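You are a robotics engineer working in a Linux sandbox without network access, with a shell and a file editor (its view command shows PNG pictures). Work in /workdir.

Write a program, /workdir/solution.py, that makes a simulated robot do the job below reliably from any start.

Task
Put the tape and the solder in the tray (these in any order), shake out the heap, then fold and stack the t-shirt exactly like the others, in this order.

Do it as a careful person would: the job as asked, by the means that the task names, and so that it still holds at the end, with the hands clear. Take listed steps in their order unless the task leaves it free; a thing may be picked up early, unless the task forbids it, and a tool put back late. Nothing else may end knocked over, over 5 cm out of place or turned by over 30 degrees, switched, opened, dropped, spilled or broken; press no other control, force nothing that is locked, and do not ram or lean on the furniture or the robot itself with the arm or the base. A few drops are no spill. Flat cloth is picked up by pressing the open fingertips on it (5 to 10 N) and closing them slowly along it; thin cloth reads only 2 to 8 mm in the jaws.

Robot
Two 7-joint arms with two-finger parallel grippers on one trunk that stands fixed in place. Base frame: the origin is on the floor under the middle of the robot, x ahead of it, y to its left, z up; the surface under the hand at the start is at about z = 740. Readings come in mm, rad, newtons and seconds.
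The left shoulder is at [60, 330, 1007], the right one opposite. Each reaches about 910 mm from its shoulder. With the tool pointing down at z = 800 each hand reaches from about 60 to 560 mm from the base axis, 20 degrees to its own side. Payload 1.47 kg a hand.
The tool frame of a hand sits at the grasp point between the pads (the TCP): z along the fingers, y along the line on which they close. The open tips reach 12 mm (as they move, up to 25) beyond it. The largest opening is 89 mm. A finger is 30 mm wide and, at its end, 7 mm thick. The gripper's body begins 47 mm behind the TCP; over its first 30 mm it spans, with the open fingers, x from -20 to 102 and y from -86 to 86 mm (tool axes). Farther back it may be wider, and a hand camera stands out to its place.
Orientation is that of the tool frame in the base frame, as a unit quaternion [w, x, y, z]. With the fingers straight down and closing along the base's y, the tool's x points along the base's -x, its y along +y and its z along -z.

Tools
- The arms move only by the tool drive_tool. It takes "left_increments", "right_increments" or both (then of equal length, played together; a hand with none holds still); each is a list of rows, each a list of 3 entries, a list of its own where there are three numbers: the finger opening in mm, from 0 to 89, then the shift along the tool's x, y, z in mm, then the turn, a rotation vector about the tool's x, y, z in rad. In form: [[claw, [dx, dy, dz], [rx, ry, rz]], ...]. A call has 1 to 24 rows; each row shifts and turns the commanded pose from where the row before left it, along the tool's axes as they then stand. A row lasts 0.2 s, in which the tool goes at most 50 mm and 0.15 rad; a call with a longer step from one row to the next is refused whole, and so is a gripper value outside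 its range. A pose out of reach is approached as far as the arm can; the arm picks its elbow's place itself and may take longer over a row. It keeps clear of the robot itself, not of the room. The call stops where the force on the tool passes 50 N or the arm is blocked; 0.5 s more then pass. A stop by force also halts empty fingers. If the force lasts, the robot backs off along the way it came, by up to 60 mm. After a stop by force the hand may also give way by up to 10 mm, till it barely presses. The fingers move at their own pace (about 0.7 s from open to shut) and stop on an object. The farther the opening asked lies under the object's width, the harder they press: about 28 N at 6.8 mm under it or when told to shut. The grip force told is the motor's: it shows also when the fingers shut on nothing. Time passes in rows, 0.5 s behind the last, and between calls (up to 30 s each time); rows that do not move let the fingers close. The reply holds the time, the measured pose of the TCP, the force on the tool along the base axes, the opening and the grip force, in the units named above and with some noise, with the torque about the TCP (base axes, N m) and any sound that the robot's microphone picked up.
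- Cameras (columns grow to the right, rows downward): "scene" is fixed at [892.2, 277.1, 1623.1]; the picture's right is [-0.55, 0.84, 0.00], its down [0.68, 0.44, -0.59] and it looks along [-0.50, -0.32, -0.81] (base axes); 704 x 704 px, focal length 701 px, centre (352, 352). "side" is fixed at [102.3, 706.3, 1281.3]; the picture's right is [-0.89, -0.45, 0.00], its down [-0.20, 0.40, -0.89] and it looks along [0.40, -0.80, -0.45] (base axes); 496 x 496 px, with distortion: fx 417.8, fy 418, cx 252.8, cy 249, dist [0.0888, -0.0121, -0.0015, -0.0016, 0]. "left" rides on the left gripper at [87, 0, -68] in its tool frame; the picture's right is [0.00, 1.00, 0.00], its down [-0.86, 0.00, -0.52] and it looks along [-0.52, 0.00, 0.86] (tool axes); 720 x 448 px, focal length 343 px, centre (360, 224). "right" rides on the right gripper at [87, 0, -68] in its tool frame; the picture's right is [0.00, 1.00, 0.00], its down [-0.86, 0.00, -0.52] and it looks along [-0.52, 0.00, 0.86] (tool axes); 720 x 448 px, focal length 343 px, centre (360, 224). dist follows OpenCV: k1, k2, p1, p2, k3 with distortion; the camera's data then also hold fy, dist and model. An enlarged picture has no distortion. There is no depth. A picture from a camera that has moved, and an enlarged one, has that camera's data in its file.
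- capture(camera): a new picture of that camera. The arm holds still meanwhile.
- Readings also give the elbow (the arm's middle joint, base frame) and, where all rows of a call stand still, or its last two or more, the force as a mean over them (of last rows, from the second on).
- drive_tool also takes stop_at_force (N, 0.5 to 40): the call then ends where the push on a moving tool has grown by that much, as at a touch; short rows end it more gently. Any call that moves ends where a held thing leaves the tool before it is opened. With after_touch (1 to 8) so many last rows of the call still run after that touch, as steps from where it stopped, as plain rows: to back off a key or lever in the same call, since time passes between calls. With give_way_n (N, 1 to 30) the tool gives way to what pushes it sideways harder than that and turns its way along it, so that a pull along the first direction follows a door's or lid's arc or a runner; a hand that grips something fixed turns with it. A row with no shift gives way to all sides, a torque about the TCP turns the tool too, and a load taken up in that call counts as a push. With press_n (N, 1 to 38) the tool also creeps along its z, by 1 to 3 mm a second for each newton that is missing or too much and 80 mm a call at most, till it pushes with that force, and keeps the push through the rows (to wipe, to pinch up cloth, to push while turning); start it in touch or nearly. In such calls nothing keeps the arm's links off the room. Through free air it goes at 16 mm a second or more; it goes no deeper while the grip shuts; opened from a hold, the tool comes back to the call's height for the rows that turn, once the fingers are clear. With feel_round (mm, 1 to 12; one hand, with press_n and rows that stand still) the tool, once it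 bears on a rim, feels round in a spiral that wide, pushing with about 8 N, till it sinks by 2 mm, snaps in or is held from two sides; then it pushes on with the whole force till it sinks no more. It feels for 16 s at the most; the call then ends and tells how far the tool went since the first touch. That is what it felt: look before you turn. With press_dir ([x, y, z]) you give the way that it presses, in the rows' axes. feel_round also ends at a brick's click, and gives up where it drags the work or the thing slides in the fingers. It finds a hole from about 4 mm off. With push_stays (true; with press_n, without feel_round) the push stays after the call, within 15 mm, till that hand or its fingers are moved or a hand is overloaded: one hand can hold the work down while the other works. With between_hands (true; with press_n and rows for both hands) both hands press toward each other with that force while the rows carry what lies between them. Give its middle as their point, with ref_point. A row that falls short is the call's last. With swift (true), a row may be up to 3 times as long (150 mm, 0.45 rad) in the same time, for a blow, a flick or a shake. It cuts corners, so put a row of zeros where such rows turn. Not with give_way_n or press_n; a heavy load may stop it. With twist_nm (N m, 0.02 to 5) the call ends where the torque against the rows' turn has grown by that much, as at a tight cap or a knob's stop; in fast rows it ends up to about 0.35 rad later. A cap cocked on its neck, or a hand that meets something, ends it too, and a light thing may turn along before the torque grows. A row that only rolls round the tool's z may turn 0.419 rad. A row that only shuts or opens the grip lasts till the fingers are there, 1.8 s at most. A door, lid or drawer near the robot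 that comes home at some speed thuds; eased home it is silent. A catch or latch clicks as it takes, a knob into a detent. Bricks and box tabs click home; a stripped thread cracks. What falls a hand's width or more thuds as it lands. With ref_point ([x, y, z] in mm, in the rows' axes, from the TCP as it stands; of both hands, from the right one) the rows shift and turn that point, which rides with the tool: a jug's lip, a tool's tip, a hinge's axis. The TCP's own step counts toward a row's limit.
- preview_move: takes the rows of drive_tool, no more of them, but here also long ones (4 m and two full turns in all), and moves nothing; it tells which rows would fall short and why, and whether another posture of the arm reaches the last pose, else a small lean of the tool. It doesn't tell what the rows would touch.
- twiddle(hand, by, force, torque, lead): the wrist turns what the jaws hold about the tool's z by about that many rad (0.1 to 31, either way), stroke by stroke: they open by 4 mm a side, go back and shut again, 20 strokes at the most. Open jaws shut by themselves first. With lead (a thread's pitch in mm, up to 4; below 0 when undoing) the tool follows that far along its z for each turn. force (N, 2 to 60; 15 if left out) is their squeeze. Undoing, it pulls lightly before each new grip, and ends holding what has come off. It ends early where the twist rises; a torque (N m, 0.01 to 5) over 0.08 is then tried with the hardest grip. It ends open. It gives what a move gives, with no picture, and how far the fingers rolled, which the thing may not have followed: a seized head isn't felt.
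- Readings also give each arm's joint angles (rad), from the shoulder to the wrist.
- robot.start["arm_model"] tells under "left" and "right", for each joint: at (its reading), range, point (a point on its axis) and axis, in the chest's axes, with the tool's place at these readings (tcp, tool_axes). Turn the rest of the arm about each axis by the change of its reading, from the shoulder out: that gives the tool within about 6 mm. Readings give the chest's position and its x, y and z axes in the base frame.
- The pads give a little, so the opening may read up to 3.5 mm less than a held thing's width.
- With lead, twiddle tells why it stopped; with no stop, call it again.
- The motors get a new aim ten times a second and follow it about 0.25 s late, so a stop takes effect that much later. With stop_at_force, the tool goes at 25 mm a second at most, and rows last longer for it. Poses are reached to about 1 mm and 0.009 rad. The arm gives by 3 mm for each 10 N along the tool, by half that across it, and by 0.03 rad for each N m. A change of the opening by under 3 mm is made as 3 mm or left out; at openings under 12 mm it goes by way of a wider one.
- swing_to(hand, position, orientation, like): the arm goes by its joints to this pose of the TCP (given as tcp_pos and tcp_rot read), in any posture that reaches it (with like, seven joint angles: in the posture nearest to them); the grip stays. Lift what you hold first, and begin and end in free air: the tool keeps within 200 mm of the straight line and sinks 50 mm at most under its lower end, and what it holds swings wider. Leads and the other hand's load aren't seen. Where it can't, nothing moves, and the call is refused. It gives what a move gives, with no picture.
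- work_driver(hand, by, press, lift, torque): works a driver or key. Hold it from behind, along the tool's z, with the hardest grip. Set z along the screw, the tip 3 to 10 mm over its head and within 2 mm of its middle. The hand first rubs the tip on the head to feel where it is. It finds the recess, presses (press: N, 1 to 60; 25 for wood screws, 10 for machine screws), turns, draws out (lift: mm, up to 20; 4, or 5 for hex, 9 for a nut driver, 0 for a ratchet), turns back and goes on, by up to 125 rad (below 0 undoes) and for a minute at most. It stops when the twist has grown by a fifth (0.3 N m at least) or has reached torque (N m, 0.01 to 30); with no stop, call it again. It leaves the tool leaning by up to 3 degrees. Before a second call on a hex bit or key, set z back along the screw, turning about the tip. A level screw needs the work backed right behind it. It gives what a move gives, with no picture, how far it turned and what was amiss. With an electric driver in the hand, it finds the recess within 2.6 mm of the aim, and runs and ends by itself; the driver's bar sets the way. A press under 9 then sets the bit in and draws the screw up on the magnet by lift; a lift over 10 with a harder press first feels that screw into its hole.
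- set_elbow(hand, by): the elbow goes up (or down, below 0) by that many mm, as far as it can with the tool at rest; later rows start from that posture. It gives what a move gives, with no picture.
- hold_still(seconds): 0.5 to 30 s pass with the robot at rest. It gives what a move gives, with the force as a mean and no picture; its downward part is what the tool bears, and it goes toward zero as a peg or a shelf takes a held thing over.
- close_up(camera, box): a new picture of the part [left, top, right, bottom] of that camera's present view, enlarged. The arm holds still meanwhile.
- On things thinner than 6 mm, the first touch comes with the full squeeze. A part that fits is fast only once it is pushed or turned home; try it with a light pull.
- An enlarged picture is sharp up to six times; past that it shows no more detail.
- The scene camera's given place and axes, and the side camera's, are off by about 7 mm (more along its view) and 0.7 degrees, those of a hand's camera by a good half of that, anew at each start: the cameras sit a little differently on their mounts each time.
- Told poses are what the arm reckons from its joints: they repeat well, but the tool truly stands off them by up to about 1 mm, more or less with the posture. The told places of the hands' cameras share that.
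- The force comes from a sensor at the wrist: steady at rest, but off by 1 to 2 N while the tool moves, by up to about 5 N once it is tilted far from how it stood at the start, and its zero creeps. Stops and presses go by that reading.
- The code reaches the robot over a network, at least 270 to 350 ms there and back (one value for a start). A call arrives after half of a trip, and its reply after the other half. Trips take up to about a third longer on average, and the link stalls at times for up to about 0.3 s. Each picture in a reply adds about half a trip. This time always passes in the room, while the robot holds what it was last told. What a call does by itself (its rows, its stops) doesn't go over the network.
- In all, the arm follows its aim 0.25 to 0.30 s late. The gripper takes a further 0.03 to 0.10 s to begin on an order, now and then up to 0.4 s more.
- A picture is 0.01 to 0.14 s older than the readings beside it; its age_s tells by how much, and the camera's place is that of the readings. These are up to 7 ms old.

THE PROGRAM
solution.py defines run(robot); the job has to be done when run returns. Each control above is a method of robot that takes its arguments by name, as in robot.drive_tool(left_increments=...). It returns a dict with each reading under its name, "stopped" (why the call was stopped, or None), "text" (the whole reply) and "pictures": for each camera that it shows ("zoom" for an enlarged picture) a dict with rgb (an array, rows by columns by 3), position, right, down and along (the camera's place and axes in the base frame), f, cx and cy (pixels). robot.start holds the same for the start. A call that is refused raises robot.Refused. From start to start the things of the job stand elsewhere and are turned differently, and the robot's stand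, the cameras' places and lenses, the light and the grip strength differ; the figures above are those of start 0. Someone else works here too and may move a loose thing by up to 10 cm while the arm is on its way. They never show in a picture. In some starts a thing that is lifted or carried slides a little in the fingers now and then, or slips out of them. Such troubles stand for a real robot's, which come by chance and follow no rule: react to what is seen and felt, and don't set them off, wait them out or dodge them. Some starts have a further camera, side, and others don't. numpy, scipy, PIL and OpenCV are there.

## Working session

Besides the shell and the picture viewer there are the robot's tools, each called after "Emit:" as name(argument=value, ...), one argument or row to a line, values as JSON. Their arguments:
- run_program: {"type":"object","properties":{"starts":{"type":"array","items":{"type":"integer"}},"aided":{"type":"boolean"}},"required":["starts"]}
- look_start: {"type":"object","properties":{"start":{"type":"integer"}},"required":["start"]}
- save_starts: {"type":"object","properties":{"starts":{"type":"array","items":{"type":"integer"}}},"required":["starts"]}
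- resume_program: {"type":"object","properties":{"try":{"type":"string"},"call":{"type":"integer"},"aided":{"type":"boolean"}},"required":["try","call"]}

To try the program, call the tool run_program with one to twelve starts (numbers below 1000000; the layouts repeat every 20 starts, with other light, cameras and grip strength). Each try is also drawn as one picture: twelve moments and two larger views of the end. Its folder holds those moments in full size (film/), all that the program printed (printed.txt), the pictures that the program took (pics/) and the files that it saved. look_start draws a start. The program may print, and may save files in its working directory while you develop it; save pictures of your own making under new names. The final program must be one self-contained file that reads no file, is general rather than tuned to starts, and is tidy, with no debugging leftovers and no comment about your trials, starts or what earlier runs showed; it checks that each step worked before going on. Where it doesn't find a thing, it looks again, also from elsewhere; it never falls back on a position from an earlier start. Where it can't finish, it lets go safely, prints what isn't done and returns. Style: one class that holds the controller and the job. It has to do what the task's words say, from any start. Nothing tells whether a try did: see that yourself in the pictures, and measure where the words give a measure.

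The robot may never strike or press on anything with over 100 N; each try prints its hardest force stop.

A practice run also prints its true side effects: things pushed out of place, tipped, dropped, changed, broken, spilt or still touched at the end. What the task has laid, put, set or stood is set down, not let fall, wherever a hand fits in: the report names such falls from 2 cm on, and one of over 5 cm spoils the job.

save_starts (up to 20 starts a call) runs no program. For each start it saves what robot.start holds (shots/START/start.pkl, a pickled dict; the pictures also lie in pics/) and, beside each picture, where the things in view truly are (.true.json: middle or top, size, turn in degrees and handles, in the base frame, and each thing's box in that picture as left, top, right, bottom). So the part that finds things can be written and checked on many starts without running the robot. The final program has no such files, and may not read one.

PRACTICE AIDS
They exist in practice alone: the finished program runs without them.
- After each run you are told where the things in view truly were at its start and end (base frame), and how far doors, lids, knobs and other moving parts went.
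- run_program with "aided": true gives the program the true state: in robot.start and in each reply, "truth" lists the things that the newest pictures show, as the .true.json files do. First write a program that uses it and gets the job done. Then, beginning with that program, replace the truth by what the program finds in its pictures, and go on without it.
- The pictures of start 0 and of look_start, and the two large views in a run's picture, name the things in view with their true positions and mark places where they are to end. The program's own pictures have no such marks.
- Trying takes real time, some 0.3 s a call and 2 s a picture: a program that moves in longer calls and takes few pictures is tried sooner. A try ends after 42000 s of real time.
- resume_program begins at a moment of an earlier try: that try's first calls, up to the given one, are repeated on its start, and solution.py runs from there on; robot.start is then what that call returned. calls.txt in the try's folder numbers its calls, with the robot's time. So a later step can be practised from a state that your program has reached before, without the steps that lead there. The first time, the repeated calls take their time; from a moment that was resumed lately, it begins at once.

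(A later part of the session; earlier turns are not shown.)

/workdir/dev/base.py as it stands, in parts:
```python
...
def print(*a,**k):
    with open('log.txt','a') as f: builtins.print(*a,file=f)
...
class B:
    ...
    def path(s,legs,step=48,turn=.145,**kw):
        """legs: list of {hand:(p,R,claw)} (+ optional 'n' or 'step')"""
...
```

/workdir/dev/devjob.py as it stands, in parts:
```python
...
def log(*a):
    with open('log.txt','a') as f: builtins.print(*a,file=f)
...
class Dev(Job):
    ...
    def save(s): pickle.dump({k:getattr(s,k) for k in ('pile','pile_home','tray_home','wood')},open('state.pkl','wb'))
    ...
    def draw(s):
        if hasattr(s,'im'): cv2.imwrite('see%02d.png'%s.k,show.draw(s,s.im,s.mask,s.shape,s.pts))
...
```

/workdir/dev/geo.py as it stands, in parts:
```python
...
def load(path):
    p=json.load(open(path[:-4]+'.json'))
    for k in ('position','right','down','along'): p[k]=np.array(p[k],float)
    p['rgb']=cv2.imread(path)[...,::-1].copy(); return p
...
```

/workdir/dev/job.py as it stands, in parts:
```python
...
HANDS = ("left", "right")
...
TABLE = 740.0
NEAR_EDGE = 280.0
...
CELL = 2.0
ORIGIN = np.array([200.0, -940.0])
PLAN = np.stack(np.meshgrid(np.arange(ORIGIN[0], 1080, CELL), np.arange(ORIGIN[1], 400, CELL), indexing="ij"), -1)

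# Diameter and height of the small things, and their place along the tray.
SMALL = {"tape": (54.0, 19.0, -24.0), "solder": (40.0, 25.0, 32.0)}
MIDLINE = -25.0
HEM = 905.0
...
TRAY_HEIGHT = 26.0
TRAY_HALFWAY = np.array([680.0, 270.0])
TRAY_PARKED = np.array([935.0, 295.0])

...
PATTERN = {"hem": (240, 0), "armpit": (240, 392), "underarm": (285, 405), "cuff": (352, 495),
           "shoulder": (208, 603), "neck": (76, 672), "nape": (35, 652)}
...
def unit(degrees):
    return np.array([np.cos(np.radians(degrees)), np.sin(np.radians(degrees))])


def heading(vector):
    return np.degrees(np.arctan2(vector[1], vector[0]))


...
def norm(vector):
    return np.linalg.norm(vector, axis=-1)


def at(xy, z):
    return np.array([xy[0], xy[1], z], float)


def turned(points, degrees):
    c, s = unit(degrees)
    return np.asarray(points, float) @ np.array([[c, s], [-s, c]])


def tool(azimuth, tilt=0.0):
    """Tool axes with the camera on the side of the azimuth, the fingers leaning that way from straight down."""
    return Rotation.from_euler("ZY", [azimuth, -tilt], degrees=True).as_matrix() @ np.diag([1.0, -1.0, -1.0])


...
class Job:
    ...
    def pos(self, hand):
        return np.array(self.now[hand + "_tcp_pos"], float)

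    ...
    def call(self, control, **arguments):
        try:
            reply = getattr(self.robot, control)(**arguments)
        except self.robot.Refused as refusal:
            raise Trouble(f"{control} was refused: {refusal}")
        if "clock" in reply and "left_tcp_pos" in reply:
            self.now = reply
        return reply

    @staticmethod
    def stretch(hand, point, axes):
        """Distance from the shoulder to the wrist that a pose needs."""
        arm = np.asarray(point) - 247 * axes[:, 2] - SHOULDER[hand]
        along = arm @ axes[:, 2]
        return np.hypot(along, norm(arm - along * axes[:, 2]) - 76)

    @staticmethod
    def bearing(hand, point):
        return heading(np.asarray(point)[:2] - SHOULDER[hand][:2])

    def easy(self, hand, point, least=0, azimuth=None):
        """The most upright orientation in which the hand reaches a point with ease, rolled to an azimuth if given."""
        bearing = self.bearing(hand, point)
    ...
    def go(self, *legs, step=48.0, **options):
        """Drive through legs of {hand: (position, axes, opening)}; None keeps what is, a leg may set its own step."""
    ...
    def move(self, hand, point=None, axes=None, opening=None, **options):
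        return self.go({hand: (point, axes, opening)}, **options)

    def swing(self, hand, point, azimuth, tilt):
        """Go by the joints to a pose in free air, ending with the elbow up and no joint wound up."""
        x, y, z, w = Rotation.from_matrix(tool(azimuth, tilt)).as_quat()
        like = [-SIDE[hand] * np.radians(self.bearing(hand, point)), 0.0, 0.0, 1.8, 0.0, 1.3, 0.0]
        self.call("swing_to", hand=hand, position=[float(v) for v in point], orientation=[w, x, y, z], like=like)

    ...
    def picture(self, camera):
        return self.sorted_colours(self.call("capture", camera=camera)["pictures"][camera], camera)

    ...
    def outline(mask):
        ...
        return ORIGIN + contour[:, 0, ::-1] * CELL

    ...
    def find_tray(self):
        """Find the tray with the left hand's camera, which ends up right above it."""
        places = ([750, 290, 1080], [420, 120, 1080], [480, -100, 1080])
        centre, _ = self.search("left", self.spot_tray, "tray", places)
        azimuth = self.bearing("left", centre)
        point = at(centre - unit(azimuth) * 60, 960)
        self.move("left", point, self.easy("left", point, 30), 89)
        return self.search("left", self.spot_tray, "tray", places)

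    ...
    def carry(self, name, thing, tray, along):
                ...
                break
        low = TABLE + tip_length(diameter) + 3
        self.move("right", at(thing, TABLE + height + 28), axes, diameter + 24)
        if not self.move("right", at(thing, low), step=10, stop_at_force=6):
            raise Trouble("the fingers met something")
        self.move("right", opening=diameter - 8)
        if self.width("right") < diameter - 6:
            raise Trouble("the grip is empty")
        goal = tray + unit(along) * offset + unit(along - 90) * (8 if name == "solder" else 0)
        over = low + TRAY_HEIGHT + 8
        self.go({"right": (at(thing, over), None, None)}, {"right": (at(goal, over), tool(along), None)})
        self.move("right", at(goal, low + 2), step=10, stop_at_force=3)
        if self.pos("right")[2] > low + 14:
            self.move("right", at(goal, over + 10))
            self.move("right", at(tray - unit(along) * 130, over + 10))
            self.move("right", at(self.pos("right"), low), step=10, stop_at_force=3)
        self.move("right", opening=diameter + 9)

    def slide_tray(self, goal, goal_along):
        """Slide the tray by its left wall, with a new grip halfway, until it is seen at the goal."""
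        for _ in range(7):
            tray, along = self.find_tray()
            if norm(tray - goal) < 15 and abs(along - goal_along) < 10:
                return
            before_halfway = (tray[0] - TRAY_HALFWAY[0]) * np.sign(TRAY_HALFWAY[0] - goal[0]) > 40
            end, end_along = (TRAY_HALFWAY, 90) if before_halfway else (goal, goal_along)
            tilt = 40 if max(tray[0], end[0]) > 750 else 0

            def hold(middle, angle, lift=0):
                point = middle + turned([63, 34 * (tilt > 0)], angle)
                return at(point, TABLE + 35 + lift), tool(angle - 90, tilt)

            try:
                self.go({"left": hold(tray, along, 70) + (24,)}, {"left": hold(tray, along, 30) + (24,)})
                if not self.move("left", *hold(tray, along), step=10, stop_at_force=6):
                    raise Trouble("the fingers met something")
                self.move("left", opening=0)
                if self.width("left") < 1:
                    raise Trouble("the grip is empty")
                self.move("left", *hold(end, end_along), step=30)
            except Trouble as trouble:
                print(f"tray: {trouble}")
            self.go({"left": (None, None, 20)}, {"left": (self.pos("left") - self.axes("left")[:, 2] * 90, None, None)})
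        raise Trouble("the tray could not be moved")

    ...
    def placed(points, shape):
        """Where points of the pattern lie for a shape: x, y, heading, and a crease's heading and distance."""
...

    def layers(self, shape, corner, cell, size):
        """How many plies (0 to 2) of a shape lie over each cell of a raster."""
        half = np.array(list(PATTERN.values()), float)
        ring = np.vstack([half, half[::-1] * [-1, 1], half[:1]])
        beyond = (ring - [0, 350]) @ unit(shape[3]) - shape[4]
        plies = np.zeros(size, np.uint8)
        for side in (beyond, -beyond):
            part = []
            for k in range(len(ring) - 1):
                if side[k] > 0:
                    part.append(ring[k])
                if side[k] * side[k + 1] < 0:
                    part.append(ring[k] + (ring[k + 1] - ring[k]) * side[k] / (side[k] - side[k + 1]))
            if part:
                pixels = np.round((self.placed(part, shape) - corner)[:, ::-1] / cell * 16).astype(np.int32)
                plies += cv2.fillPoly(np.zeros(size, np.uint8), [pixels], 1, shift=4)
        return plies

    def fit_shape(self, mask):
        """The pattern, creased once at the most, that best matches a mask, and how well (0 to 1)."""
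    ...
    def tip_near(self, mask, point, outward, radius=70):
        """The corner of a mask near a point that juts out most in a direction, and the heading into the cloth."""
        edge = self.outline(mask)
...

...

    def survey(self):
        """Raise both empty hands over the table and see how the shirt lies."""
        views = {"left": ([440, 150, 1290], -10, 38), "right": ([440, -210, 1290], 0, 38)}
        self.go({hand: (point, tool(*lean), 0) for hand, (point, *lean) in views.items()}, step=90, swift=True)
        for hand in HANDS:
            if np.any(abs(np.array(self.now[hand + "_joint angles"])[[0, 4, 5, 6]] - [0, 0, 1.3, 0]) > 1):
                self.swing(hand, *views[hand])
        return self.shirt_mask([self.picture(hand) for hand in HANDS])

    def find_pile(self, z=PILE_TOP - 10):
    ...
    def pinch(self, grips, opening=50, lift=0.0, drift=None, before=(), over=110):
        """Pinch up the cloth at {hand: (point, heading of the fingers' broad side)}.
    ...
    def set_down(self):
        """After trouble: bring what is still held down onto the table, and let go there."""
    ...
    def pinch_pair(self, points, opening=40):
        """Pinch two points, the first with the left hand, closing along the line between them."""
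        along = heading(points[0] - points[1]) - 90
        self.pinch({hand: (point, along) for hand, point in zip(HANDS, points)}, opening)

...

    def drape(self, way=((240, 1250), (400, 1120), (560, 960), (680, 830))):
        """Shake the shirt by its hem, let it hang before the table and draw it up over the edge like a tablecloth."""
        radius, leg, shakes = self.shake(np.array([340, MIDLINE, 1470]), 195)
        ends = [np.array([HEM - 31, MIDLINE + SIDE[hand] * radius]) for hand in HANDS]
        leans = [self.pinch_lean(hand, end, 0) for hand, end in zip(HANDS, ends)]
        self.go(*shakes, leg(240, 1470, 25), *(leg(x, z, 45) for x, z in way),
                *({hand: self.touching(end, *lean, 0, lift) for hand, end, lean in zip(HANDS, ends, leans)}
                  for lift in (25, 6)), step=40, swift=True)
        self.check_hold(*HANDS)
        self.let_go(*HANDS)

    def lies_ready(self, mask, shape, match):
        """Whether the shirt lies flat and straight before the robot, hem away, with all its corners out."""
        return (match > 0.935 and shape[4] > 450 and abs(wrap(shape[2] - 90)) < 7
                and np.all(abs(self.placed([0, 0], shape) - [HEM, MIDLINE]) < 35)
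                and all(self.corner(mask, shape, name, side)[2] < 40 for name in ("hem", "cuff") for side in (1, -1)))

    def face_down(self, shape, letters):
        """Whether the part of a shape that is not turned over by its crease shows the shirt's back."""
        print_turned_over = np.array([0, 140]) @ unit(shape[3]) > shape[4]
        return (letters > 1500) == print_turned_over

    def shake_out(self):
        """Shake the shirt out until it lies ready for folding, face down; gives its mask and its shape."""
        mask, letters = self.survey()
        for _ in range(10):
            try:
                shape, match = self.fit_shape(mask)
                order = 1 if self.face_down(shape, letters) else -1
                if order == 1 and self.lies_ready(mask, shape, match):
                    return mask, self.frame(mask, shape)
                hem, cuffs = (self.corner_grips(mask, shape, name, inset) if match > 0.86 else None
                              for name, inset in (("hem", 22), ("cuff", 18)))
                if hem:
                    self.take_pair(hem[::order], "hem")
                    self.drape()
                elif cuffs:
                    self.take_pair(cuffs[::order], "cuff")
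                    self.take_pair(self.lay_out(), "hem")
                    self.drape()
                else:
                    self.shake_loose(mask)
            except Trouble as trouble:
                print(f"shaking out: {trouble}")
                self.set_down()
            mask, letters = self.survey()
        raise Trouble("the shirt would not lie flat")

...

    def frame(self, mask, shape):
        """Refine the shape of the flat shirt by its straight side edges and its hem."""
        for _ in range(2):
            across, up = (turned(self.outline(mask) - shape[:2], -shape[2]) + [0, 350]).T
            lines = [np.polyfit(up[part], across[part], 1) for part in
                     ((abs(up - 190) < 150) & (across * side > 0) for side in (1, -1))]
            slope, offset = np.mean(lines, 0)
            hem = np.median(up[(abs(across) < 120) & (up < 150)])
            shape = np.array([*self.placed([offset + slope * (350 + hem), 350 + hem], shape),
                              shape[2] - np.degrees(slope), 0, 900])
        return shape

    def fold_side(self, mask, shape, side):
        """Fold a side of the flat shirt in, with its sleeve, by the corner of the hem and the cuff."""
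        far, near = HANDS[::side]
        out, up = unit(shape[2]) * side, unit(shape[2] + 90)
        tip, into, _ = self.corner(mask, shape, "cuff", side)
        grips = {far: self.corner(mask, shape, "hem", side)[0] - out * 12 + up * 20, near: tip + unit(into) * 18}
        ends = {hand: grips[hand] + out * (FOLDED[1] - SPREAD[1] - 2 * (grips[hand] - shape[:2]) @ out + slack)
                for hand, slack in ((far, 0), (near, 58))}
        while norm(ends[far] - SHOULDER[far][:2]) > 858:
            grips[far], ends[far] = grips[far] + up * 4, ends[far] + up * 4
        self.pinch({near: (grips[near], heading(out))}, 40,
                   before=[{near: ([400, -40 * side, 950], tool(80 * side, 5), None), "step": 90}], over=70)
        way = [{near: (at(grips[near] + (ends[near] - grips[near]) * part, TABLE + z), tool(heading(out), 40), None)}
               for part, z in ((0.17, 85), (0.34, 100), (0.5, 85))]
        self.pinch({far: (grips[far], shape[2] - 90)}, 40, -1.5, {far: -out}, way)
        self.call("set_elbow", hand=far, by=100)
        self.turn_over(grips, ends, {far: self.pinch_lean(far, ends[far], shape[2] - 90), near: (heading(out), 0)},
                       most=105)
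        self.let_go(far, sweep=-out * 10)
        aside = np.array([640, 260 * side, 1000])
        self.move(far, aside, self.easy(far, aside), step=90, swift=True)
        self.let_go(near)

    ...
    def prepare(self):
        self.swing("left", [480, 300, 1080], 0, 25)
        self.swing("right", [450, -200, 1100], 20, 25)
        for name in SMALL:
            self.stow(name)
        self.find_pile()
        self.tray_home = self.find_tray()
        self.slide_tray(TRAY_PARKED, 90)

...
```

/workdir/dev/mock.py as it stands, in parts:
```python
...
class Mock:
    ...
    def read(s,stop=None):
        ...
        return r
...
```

```bash
cd /workdir/dev; python3 - <<'EOF'
s=open('job.py').read()
def rep(a,b,n=1):
    global s
    assert s.count(a)==n,(s.count(a),a)
    s=s.replace(a,b)
def between(a,b,new):
    global s
    i=s.index(a); k=s.index(b,i); s=s[:i]+new+s[k:]
rep('MIDLINE = -25.0','MIDLINE = -20.0')
rep('''# Diameter and height of the small things, and their place along the tray.
SMALL = {"tape": (54.0, 19.0, -24.0), "solder": (40.0, 25.0, 32.0)}''','''# Diameter and height of the small things, and their place in the tray: to the left and toward the robot.
SMALL = {"tape": (54.0, 19.0, (24, 0)), "solder": (40.0, 25.0, (-31, -16))}''')
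rep('TRAY_HALFWAY = np.array([680.0, 270.0])\nTRAY_PARKED = np.array([935.0, 295.0])','TRAY_HALFWAY = (np.array([735.0, 315.0]), 84.0)\nTRAY_PARKED = (np.array([935.0, 322.0]), 85.0)')
rep('''        goal = tray + unit(along) * offset + unit(along - 90) * (8 if name == "solder" else 0)
        over = low + TRAY_HEIGHT + 8
''','''        goal = tray + turned(offset, along)
        over = low + TRAY_HEIGHT + 35
''')
rep('''        self.go({"right": (at(thing, over), None, None)}, {"right": (at(goal, over), tool(along), None)})
        self.move("right", at(goal, low + 2), step=10, stop_at_force=3)
        if self.pos("right")[2] > low + 14:
            self.move("right", at(goal, over + 10))
            self.move("right", at(tray - unit(along) * 130, over + 10))
''','''        self.go({"right": (at(thing, over), None, None)}, {"right": (at(goal, over), tool(along), None)})
        self.move("right", at(goal, low + 2), step=10, stop_at_force=3)
        if self.pos("right")[2] > low + 19:
            self.go({"right": (at(goal, over), None, None)}, {"right": (at(tray - unit(along) * 130, over), None, None)})
''')
rep('''        point = at(centre - unit(azimuth) * 60, 960)
''','''        point = at(np.minimum(centre - unit(azimuth) * 60, [880, 295]), 960)
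''')
between('    def slide_tray(','                if not self.move("left", *hold(tray, along), step=10','''    def slide_tray(self, goal, goal_along):
        """Slide the tray by its right wall, with a new grip halfway, until it is seen at the goal."""
        halfway = TRAY_HALFWAY[0][0]
        for corner in (36, 42) * 4:
            tray, along = self.find_tray()
            if norm(tray - goal) < 15 and abs(along - goal_along) < 10:
                return
            end, end_along = TRAY_HALFWAY if (tray[0] - halfway) * np.sign(halfway - goal[0]) > 40 else (goal, goal_along)
            tilt = 40 if max(tray[0], end[0]) > 800 else 0

            def hold(middle, angle, lift=0):
                return at(middle + turned([-63, corner], angle), TABLE + 35 + lift), tool(angle - 90, tilt)

            try:
                self.go({"left": hold(tray, along, 70) + (28,)}, {"left": hold(tray, along, 30) + (28,)})
''')
rep('self.slide_tray(TRAY_PARKED, 90)','self.slide_tray(*TRAY_PARKED)')
rep('''                self.swing(hand, *views[hand])
        return''','''                self.swing(hand, *views[hand])
        self.call("hold_still", seconds=0.5)
        return''')
rep("def drape(self, way=((240, 1250), (400, 1120), (560, 960), (680, 830))):","def drape(self):")
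rep("        ends = [np.array([HEM - 31,","        way = ((240, 1290), (420, 1220), (590, 1060), (730, 880))\n        ends = [np.array([HEM - 26,")
rep("self.pinch({hand: (point, along) for hand, point in zip(HANDS, points)}, opening)","self.pinch({hand: (point, along) for hand, point in zip(HANDS, points)}, opening, -1)")
between('    def lies_ready(','    def face_down(','''    def flat_shape(self, mask):
        """The shape of the shirt if it lies flat and straight, hem away, with at most its sleeves' ends turned in."""
        if mask.sum() * CELL ** 2 < 295000:
            return None
        shape = np.array([HEM - 350, MIDLINE, 90, 0, 900])
        for _ in range(2):
            across, up = self.on_shirt(self.outline(mask), shape)
            sides = [(abs(up - 190) < 150) & (across * side > 0) for side in (1, -1)]
            hem = (abs(across) < 120) & (up < 150)
            if min(part.sum() for part in sides + [hem]) < 60:
                return None
            slope, offset = np.mean([np.polyfit(up[part], across[part], 1) for part in sides], 0)
            middle = 350 + np.median(up[hem])
            shape = np.array([*self.placed([offset + slope * middle, middle], shape), shape[2] - np.degrees(slope), 0, 900])
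        across, up = self.on_shirt(PLAN, shape)
        model = self.layers(shape, ORIGIN, CELL, mask.shape) > 0
        sleeves = model & (abs(across) > PATTERN["armpit"][0]) & (up > 350)
        wrong = (model != mask) & (PLAN[..., 0] > NEAR_EDGE) & ~sleeves
        smooth = ndimage.distance_transform_edt(wrong).max() * CELL < 21
        in_place = abs(shape[2] - 90) < 6 and np.all(abs(self.placed([0, 0], shape) - [HEM - 8, MIDLINE]) < 32)
        return shape if smooth and in_place and min(across[mask].max(), -across[mask].min()) > 260 else None

''')
rep('''    def layers(self''','''    @staticmethod
    def on_shirt(points, shape):
        """How far points lie across from the middle and up from the hem of a flat shape."""
        return np.moveaxis(turned(points - shape[:2], -shape[2]) + [0, 350], -1, 0)

    def layers(self''')
rep('''                shape, match = self.fit_shape(mask)
                order = 1 if self.face_down(shape, letters) else -1
                if order == 1 and self.lies_ready(mask, shape, match):
                    return mask, self.frame(mask, shape)
''','''                shape, match = self.fit_shape(mask)
                order = 1 if self.face_down(shape, letters) else -1
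''')
rep('''        mask, letters = self.survey()
        for _ in range(10):
            try:
''','''        for _ in range(12):
            mask, letters = self.survey()
            shape = self.flat_shape(mask)
            if shape is not None and letters < 1500:
                return mask, shape
            try:
''')
rep('''                self.set_down()
            mask, letters = self.survey()
''','''                self.set_down()
''')
between('    def frame(','    def fold_side(','')
rep('''by the corner of the hem and the cuff."""''','''by the corner of the hem and the sleeve's end."""''')
rep('''        tip, into, _ = self.corner(mask, shape, "cuff", side)
''','''        tip, into = self.tip_near(mask, self.placed([320 * side, 520], shape), heading(out - 0.2 * up), 90)
''')
rep("across, up = (turned(self.outline(mask) - shape[:2], -shape[2]) + [0, 350]).T\n        return np.perc","across, up = self.on_shirt(self.outline(mask), shape)\n        return np.perc")
open('job.py','w').write(s)
s=open('devjob.py').read()
i=s.index('    def lies_ready('); k=s.index('    def survey(')
s=s[:i]+'''    def flat_shape(s,m):
        r=super().flat_shape(m)
        if r is not None: s.shape=r; s.draw(); log('   flat',np.round(r,1).tolist())
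        return r
    cap=1e9
    def survey(s):
        if s.now['clock']>s.cap: raise Capped
        s.save(); return super().survey()
class Capped(Exception): pass
'''
open('devjob.py','w').write(s)
EOF
cat > /tmp/m/t.py <<'EOF'
import sys; sys.path.insert(0,'/workdir/dev')
from mock import *
open('log.txt','w')
A=pickle.load(open('/workdir/dev/allmasks.pkl','rb'))
un=lambda m:np.unpackbits(m)[:PLAN.shape[0]*PLAN.shape[1]].reshape(PLAN.shape[:2])>0
j=Job(Mock())
print([(d[2:],k) for d,k,m,L in A if j.flat_shape(un(m)) is not None])
m=un([m for d,k,m,L in A if (d,k)==('031_start8',5)][0])
for side in (1,-1):
    r=Mock(); j=Dev(r); log('====',side)
    r.set_elbow=lambda **a:r.read(); r.scene=m
    m2,_=j.survey(); sh=j.flat_shape(m2); j.fold_side(m2,sh,side); j.survey()
EOF
cd /tmp/m; python3 t.py; cut -c1-200 log.txt
```

```text
[('0_start5', 5), ('0_start5', 9), ('0_start5', 18), ('0_start5', 19), ('0_start2', 15), ('0_start2', 16), ('0_start2', 23), ('1_start0', 4), ('1_start0', 5), ('1_start5', 3), ('1_start5', 4), ('1_start5', 5), ('1_start5', 6), ('1_start8', 5), ('1_start8', 6), ('1_start8', 7), ('1_start8', 8), ('1_start9', 4), ('1_start9', 5), ('1_start9', 6), ('1_start9', 7), ('1_start9', 8)]
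==== 1
      gap ((360, 4, 4), 0) q6min [(1.2), (1.2)]
1 survey/survey 1 r0(+0) c1.1  l[440,150,1290] w5.0 F[0,0,0] q[0.6,-0.5,-0.0,1.9,-0.3,1.2,0.4] | r[440,-210,1290] w5.0 F[0,0,0] q[0.3,-0.6,0.1,1.9,-0.2,1.2,0.4] ['']
2 survey/survey 0 r0(+0) c1.6  l[440,150,1290] w5.0 F[0,0,0] q[0.6,-0.5,-0.0,1.9,-0.3,1.2,0.4] | r[440,-210,1290] w5.0 F[0,0,0] q[0.3,-0.6,0.1,1.9,-0.2,1.2,0.4] ['']
3 capture {'camera': 'left'} +0
4 capture {'camera': 'right'} +0
   mask 1 area 314836 letters 0.0
   flat [542.0, -14.4, 88.9, 0.0, 900.0]
   pinch {'right': ([356, 268], 89, [89, 35])} (40,)
      gap ((218, 6, 4), 7) q6min [(1.2), (0.1)]
5 pinch/pinch 14 r0(+0) c6.0  r[356,264,769] w5.0 F[0,0,0] q[0.8,0.7,0.3,1.8,0.8,0.1,-1.3] ['']
   pinch {'left': ([866, 195], -1, [0, 30])} (40,)
      gap ((217, 1, 5), 17) q6min [(0.5), (0.0)]
6 pinch/pinch 17 r0(+0) c10.2  l[863,175,767] w5.0 F[0,0,0] q[0.3,1.3,-0.2,0.8,0.1,0.5,0.2] | r[354,151,825] w5.0 F[0,0,0] q[0.2,0.5,0.9,2.2,1.1,0.0,-1.8] ['']
7 <module>/fold_side 0 r0(+0) c10.2  l[863,175,767] w5.0 F[0,0,0] q[0.3,1.3,-0.2,0.8,0.1,0.5,0.2] ['']
      gap ((92, 3, 4), 8) q6min [(0.2), (0.0)]
8 fold_side/turn_over 8 r0(+0) c12.7  l[854,31,775] w5.0 F[0,0,0] q[0.6,1.4,-0.6,0.9,0.1,0.2,0.7] | r[351,34,773] w5.0 F[0,0,0] q[0.8,0.3,0.1,2.3,-0.1,0.6,-0.6] ['']
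      gap ((89, 3, 4), 2) q6min [(0.1), (0.6)]
9 fold_side/let_go 4 r1(+0) c14.3  l[815,21,861] w40.0 F[0,0,0] q[0.8,1.1,-0.6,1.3,0.0,0.1,0.7] ['']
      gap ((108, 3, 4), 0) q6min [(0.1), (0.6)]
10 <module>/fold_side 4 r1(+0) c16.0  l[640,260,1000] w40.0 F[0,0,0] q[0.3,0.4,-0.3,1.4,0.1,1.3,-0.1] ['']
      gap ((295, 3, 4), 4) q6min [(1.3), (0.6)]
11 fold_side/let_go 4 r1(+0) c17.6  r[351,34,877] w40.0 F[0,0,0] q[0.8,0.1,0.1,2.2,-0.0,0.8,-0.6] ['']
      gap ((295, 3, 4), 0) q6min [(1.2), (0.8)]
12 survey/survey 6 r1(+0) c19.7  l[440,150,1290] w5.0 F[0,0,0] q[0.5,-0.5,0.0,1.9,-0.2,1.2,0.4] | r[440,-210,1290] w5.0 F[0,0,0] q[0.3,-0.6,0.1,1.9,-0.2,1.2,0.4] ['']
13 survey/survey 0 r1(+0) c20.2  l[440,150,1290] w5.0 F[0,0,0] q[0.5,-0.5,0.0,1.9,-0.2,1.2,0.4] | r[440,-210,1290] w5.0 F[0,0,0] q[0.3,-0.6,0.1,1.9,-0.2,1.2,0.4] ['']
14 capture {'camera': 'left'} +0
15 capture {'camera': 'right'} +0
   mask 2 area 314836 letters 0.0
==== -1
      gap ((360, 4, 4), 0) q6min [(1.2), (1.2)]
1 survey/survey 1 r0(+0) c1.1  l[440,150,1290] w5.0 F[0,0,0] q[0.6,-0.5,-0.0,1.9,-0.3,1.2,0.4] | r[440,-210,1290] w5.0 F[0,0,0] q[0.3,-0.6,0.1,1.9,-0.2,1.2,0.4] ['']
2 survey/survey 0 r0(+0) c1.6  l[440,150,1290] w5.0 F[0,0,0] q[0.6,-0.5,-0.0,1.9,-0.3,1.2,0.4] | r[440,-210,1290] w5.0 F[0,0,0] q[0.3,-0.6,0.1,1.9,-0.2,1.2,0.4] ['']
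3 capture {'camera': 'left'} +0
4 capture {'camera': 'right'} +0
   mask 1 area 314836 letters 0.0
   flat [542.0, -14.4, 88.9, 0.0, 900.0]
   pinch {'left': ([358, -292], -91, [-89, 35])} (40,)
      gap ((249, 4, 6), 6) q6min [(0.2), (1.2)]
5 pinch/pinch 13 r0(+0) c5.8  l[358,-288,769] w5.0 F[0,0,0] q[1.0,0.8,0.1,1.7,1.0,0.2,-1.4] ['']
   pinch {'right': ([870, -240], -1, [1, 30])} (40,)
      gap ((232, 5, 1), 17) q6min [(0.2), (0.5)]
6 pinch/pinch 17 r0(+0) c10.1  l[360,-173,825] w5.0 F[0,0,0] q[0.6,0.4,0.4,2.1,1.3,0.2,-1.9] | r[868,-220,767] w5.0 F[0,0,0] q[0.2,1.2,-0.0,0.9,-0.1,0.5,0.2] ['']
7 <module>/fold_side 0 r0(+0) c10.1  r[868,-220,767] w5.0 F[0,0,0] q[0.2,1.2,-0.0,0.9,-0.1,0.5,0.2] ['']
      gap ((99, 4, 3), 8) q6min [(0.2), (0.2)]
8 fold_side/turn_over 8 r0(+0) c12.5  l[362,-54,773] w5.0 F[0,0,0] q[1.0,0.4,-0.1,2.2,0.1,0.6,-0.8] | r[865,-67,775] w5.0 F[0,0,0] q[0.6,1.4,-0.5,0.9,-0.1,0.2,0.8] ['']
      gap ((96, 4, 3), 2) q6min [(0.6), (0.1)]
9 fold_side/let_go 4 r0(+0) c14.2  r[826,-56,861] w40.0 F[0,0,0] q[0.7,1.0,-0.5,1.3,-0.2,0.1,0.8] ['']
      gap ((119, 4, 3), 0) q6min [(0.6), (0.1)]
10 <module>/fold_side 4 r1(+0) c15.8  r[640,-260,1000] w40.0 F[0,0,0] q[0.2,0.4,-0.1,1.5,0.0,1.3,-0.0] ['']
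      gap ((286, 4, 3), 4) q6min [(0.6), (1.3)]
11 fold_side/let_go 4 r1(+0) c17.4  l[362,-54,877] w40.0 F[0,0,0] q[1.1,0.2,-0.2,2.1,0.0,0.9,-0.7] ['']
      gap ((286, 4, 3), 0) q6min [(0.9), (1.2)]
12 survey/survey 6 r1(+0) c19.5  l[440,150,1290] w5.0 F[0,0,0] q[0.7,-0.5,-0.1,1.9,-0.3,1.2,0.5] | r[440,-210,1290] w5.0 F[0,0,0] q[0.3,-0.6,0.1,1.9,-0.2,1.2,0.4] ['']
13 survey/survey 0 r1(+0) c20.0  l[440,150,1290] w5.0 F[0,0,0] q[0.7,-0.5,-0.1,1.9,-0.3,1.2,0.5] | r[440,-210,1290] w5.0 F[0,0,0] q[0.3,-0.6,0.1,1.9,-0.2,1.2,0.4] ['']
14 capture {'camera': 'left'} +0
15 capture {'camera': 'right'} +0
   mask 2 area 314836 letters 0.0
```

```bash
cd /workdir/dev; sed -i 's/near: (heading(out), 0)},/near: (heading(out), 22)},/' job.py; cd /tmp/m; python3 t.py >/dev/null; grep -B1 "turn_over\|let_go" log.txt | cut -c1-200; cd /workdir; cat > solution.py <<'EOF'
import sys; sys.path.insert(0,'/workdir/dev')
from devjob import *
def run(robot):
    j=Dev(robot); j.cap=520; log('start',time.strftime('%H:%M:%S'))
    try: j.run()
    except Capped: log('## capped')
    j.picture('scene'); log('end',time.strftime('%H:%M:%S'))
EOF
```

```text
      gap ((176, 3, 5), 8) q6min [(0.2), (0.0)]
8 fold_side/turn_over 8 r1(+0) c12.7  l[854,31,775] w5.0 F[0,0,0] q[0.6,1.4,-0.6,0.9,0.1,0.2,0.7] | r[351,35,776] w5.0 F[0,0,0] q[0.4,0.3,0.5,2.5,0.7,0.2,-1.4] ['']
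      gap ((173, 3, 5), 2) q6min [(0.1), (0.2)]
9 fold_side/let_go 4 r1(+0) c14.3  l[815,21,861] w40.0 F[0,0,0] q[0.8,1.1,-0.6,1.3,0.0,0.1,0.7] ['']
--
      gap ((397, 6, 6), 4) q6min [(1.3), (0.2)]
11 fold_side/let_go 4 r1(+0) c17.6  r[351,16,877] w40.0 F[0,0,0] q[0.4,-0.1,0.4,2.5,0.6,0.5,-1.2] ['']
--
      gap ((183, 5, 3), 8) q6min [(0.2), (0.2)]
8 fold_side/turn_over 8 r0(+0) c12.5  l[362,-55,776] w5.0 F[0,0,0] q[0.7,0.3,0.2,2.4,0.8,0.3,-1.5] | r[865,-67,775] w5.0 F[0,0,0] q[0.6,1.4,-0.5,0.9,-0.1,0.2,0.8] ['']
      gap ((180, 5, 3), 2) q6min [(0.3), (0.1)]
9 fold_side/let_go 4 r0(+0) c14.2  r[826,-56,861] w40.0 F[0,0,0] q[0.7,1.0,-0.5,1.3,-0.2,0.1,0.8] ['']
--
      gap ((376, 5, 6), 4) q6min [(0.3), (1.3)]
11 fold_side/let_go 4 r0(+0) c17.4  l[363,-36,877] w40.0 F[0,0,0] q[0.8,0.0,0.0,2.4,0.6,0.5,-1.2] ['']
```

Emit:
run_program(
  starts=[1,2,4,6,7,10,12,15],
  aided=true,
)

```text
start 1: the program ran to its end; ended at 129 s after 76 calls; force stops 0; side effects: none; picture: runs/032_start1/film.png
truly, at the start (base frame, mm): tape middle [370.0, -86.0, 749.0], turned -104.0 degrees; tray top [475.0, 119.0, 744.0], turned -115.0 degrees; solder middle [386.0, -460.0, 752.0], turned 97.0 degrees; red t-shirt middle [641.0, -240.0, 793.0], its own corners (two of the hem, then the upper outer ends) [[736.0, -268.0, 742.0], [687.0, -249.0, 741.0], [739.0, -159.0, 753.0], [719.0, -193.0, 744.0]], the middle of its top edge [617.0, -242.0, 833.0], 12% lying open; tray middle [475.0, 119.0, 753.0], turned -115.0 degrees
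truly, at the end (base frame, mm): tape middle [480.0, 133.0, 753.0], turned -104.0 degrees; tray top [475.0, 119.0, 744.0], turned -115.0 degrees; solder middle [415.0, -11.0, 752.0], turned 98.0 degrees; red t-shirt middle [641.0, -240.0, 793.0], its own corners (two of the hem, then the upper outer ends) [[736.0, -268.0, 742.0], [687.0, -249.0, 741.0], [739.0, -159.0, 753.0], [719.0, -193.0, 744.0]], the middle of its top edge [617.0, -242.0, 833.0], 12% lying open; tray middle [475.0, 119.0, 753.0], turned -115.0 degrees
solder: it is no longer there
solder: it is no longer there
solder: it is no longer there
solder: it is no longer there
solder: it is no longer there
Not done: the solder is not in the tray

start 2: the program ran to its end; ended at 531 s after 201 calls; force stops 0; side effects: odds tray was pushed out of place; picture: runs/032_start2/film.png
truly, at the start (base frame, mm): tape middle [349.0, -92.0, 749.0], turned -103.0 degrees; tray top [475.0, 88.0, 744.0], turned -73.0 degrees; solder middle [385.0, -419.0, 752.0], turned 61.0 degrees; red t-shirt middle [646.0, -241.0, 779.0], its own corners (two of the hem, then the upper outer ends) [[774.0, -246.0, 742.0], [634.0, -275.0, 741.0], [749.0, -133.0, 742.0], [731.0, -308.0, 741.0]], the middle of its top edge [512.0, -209.0, 744.0], 13% lying open; tray middle [475.0, 88.0, 753.0], turned -73.0 degrees
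truly, at the end (base frame, mm): tape middle [937.0, 341.0, 753.0], turned -126.0 degrees; tray top [935.0, 322.0, 744.0], turned -96.0 degrees; solder middle [949.0, 281.0, 756.0], turned 34.0 degrees; red t-shirt middle [569.0, -11.0, 748.0], its own corners (two of the hem, then the upper outer ends) [[914.0, -96.0, 742.0], [924.0, 41.0, 745.0], [377.0, 55.0, 770.0], [337.0, -88.0, 741.0]], the middle of its top edge [275.0, 82.0, 757.0], 66% lying open; tray middle [935.0, 322.0, 753.0], turned -96.0 degrees

start 4: the program ran to its end; ended at 524 s after 193 calls; force stops 0; side effects: odds tray was pushed out of place; picture: runs/032_start4/film.png
truly, at the start (base frame, mm): tape middle [354.0, -44.0, 749.0], turned -87.0 degrees; tray top [465.0, 98.0, 744.0], turned -80.0 degrees; solder middle [350.0, -426.0, 752.0], turned 119.0 degrees; red t-shirt middle [646.0, -241.0, 779.0], its own corners (two of the hem, then the upper outer ends) [[774.0, -246.0, 742.0], [634.0, -275.0, 741.0], [749.0, -133.0, 742.0], [731.0, -308.0, 741.0]], the middle of its top edge [512.0, -209.0, 744.0], 13% lying open; tray middle [465.0, 98.0, 753.0], turned -80.0 degrees
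truly, at the end (base frame, mm): tape middle [933.0, 342.0, 753.0], turned -102.0 degrees; tray top [932.0, 322.0, 744.0], turned -95.0 degrees; solder middle [944.0, 285.0, 756.0], turned 102.0 degrees; red t-shirt middle [561.0, -12.0, 752.0], its own corners (two of the hem, then the upper outer ends) [[593.0, 2.0, 742.0], [302.0, 240.0, 742.0], [486.0, -21.0, 770.0], [905.0, -79.0, 755.0]], the middle of its top edge [590.0, -158.0, 742.0], 46% lying open
shaking out: the left hand fell short

start 6: the program ran to its end; ended at 543 s after 202 calls; force stops 0; side effects: odds tray was pushed out of place; picture: runs/032_start6/film.png
truly, at the start (base frame, mm): tape middle [348.0, -52.0, 749.0], turned -59.0 degrees; tray top [418.0, 139.0, 744.0], turned -67.0 degrees; solder middle [367.0, -414.0, 752.0], turned 96.0 degrees; red t-shirt middle [646.0, -219.0, 779.0], its own corners (two of the hem, then the upper outer ends) [[518.0, -214.0, 742.0], [658.0, -184.0, 741.0], [543.0, -326.0, 742.0], [561.0, -151.0, 741.0]], the middle of its top edge [781.0, -251.0, 744.0], 13% lying open; tray middle [418.0, 139.0, 753.0], turned -67.0 degrees
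truly, at the end (base frame, mm): tape middle [935.0, 336.0, 753.0], turned -88.0 degrees; tray top [933.0, 325.0, 744.0], turned -95.0 degrees; solder middle [945.0, 282.0, 756.0], turned 66.0 degrees; red t-shirt middle [661.0, -150.0, 748.0], its own corners (two of the hem, then the upper outer ends) [[781.0, 257.0, 762.0], [476.0, 87.0, 750.0], [526.0, -407.0, 741.0], [497.0, -180.0, 747.0]], the middle of its top edge [741.0, -461.0, 767.0], 53% lying open; tray middle [933.0, 325.0, 753.0], turned -95.0 degrees; folded red t-shirt middle [537.0, -670.0, 769.0], turned -76.0 degrees; folded red t-shirt middle [549.0, -659.0, 749.0], turned -79.0 degrees
solder: the grip is empty

start 7: the program ran to its end; ended at 549 s after 204 calls; force stops 0; side effects: odds tray was pushed out of place; picture: runs/032_start7/film.png
truly, at the start (base frame, mm): tape middle [380.0, -46.0, 749.0], turned -57.0 degrees; tray top [406.0, 91.0, 744.0], turned -99.0 degrees; solder middle [405.0, -417.0, 752.0], turned 90.0 degrees; red t-shirt middle [651.0, -219.0, 793.0], its own corners (two of the hem, then the upper outer ends) [[556.0, -192.0, 742.0], [605.0, -211.0, 741.0], [553.0, -301.0, 753.0], [573.0, -267.0, 744.0]], the middle of its top edge [675.0, -218.0, 833.0], 12% lying open; tray middle [406.0, 91.0, 753.0], turned -99.0 degrees
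truly, at the end (base frame, mm): tape middle [938.0, 341.0, 753.0], turned -50.0 degrees; tray top [934.0, 322.0, 744.0], turned -96.0 degrees; solder middle [949.0, 279.0, 756.0], turned 94.0 degrees; red t-shirt middle [644.0, -101.0, 746.0], its own corners (two of the hem, then the upper outer ends) [[555.0, 30.0, 742.0], [764.0, 280.0, 752.0], [438.0, 0.0, 741.0], [763.0, -457.0, 746.0]], the middle of its top edge [469.0, -317.0, 742.0], 65% lying open; tray middle [934.0, 322.0, 753.0], turned -96.0 degrees; folded red t-shirt middle [565.0, -678.0, 749.0], turned -86.0 degrees; folded red t-shirt middle [551.0, -691.0, 769.0], turned -83.0 degrees

start 10: the program ran to its end; ended at 422 s after 196 calls; force stops 0; side effects: none; picture: runs/032_start10/film.png
truly, at the start (base frame, mm): tape middle [380.0, -84.0, 749.0], turned -94.0 degrees; tray top [399.0, 81.0, 744.0], turned -108.0 degrees; solder middle [353.0, -474.0, 752.0], turned 111.0 degrees; red t-shirt middle [646.0, -219.0, 779.0], its own corners (two of the hem, then the upper outer ends) [[518.0, -214.0, 742.0], [658.0, -184.0, 741.0], [543.0, -326.0, 742.0], [561.0, -151.0, 741.0]], the middle of its top edge [781.0, -251.0, 744.0], 13% lying open; tray middle [399.0, 81.0, 753.0], turned -108.0 degrees
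truly, at the end (base frame, mm): tape middle [411.0, 92.0, 753.0], turned -93.0 degrees; tray top [402.0, 79.0, 744.0], turned -108.0 degrees; solder middle [408.0, 34.0, 756.0], turned 108.0 degrees; red t-shirt middle [485.0, -705.0, 796.0], its own corners (two of the hem, then the upper outer ends) [[631.0, -622.0, 782.0], [597.0, -807.0, 791.0], [570.0, -748.0, 789.0], [583.0, -653.0, 799.0]], the middle of its top edge [656.0, -698.0, 785.0], 26% lying open; tray middle [402.0, 79.0, 753.0], turned -108.0 degrees; folded red t-shirt middle [516.0, -706.0, 769.0], turned -88.0 degrees
overhang [-5.96996627  2.19392217 20.65614609  9.357982  ]

start 12: the program ran to its end; ended at 528 s after 236 calls; force stops 0; side effects: odds tray was pushed out of place; picture: runs/032_start12/film.png
truly, at the start (base frame, mm): tape middle [346.0, -86.0, 749.0], turned -107.0 degrees; tray top [454.0, 84.0, 744.0], turned -73.0 degrees; solder middle [373.0, -408.0, 752.0], turned 71.0 degrees; red t-shirt middle [651.0, -219.0, 793.0], its own corners (two of the hem, then the upper outer ends) [[556.0, -192.0, 742.0], [605.0, -211.0, 741.0], [553.0, -301.0, 753.0], [573.0, -267.0, 744.0]], the middle of its top edge [675.0, -218.0, 833.0], 12% lying open; tray middle [454.0, 84.0, 753.0], turned -73.0 degrees
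truly, at the end (base frame, mm): tape middle [936.0, 344.0, 753.0], turned -132.0 degrees; tray top [934.0, 328.0, 744.0], turned -97.0 degrees; solder middle [945.0, 284.0, 756.0], turned 47.0 degrees; red t-shirt middle [561.0, -9.0, 744.0], its own corners (two of the hem, then the upper outer ends) [[909.0, -243.0, 742.0], [925.0, 211.0, 753.0], [365.0, 270.0, 751.0], [334.0, -235.0, 742.0]], the middle of its top edge [263.0, 3.0, 711.0], 91% lying open
shaking out: the left hand cannot reach the cloth
shaking out: the left hand cannot reach the cloth
shaking out: the left hand cannot reach the cloth
shaking out: the left hand cannot reach the cloth
shirt: the shirt would not lie flat
shaking out: the left hand cannot reach the cloth
shaking out: the left hand cannot reach the cloth
shaking out: the left hand cannot reach the cloth
shaking out: the left hand cannot reach the cloth
shaking out: the left hand cannot reach the cloth
shaking out: the left hand cannot reach the cloth
shaking out: the left hand cannot reach the cloth
shaking out: the left hand cannot reach the cloth
shaking out: the left hand cannot reach the cloth

start 15: the program ran to its end; ended at 448 s after 204 calls; force stops 0; side effects: none; picture: runs/032_start15/film.png
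truly, at the start (base frame, mm): tape middle [408.0, -21.0, 749.0], turned -79.0 degrees; tray top [402.0, 140.0, 744.0], turned -89.0 degrees; solder middle [395.0, -452.0, 752.0], turned 121.0 degrees; red t-shirt middle [646.0, -241.0, 779.0], its own corners (two of the hem, then the upper outer ends) [[774.0, -246.0, 742.0], [634.0, -276.0, 741.0], [749.0, -134.0, 742.0], [731.0, -309.0, 741.0]], the middle of its top edge [511.0, -209.0, 744.0], 13% lying open; tray middle [402.0, 140.0, 753.0], turned -89.0 degrees
truly, at the end (base frame, mm): tape middle [399.0, 152.0, 753.0], turned -76.0 degrees; tray top [401.0, 137.0, 744.0], turned -88.0 degrees; solder middle [419.0, 96.0, 756.0], turned 123.0 degrees; red t-shirt middle [482.0, -694.0, 795.0], its own corners (two of the hem, then the upper outer ends) [[587.0, -669.0, 784.0], [553.0, -805.0, 786.0], [588.0, -786.0, 789.0], [584.0, -639.0, 798.0]], the middle of its top edge [661.0, -700.0, 781.0], 30% lying open; tray middle [401.0, 137.0, 753.0], turned -88.0 degrees; folded red t-shirt middle [503.0, -699.0, 769.0], turned -94.0 degrees
overhang [15.77393685 15.45401754 13.93431228  6.23920475]
```

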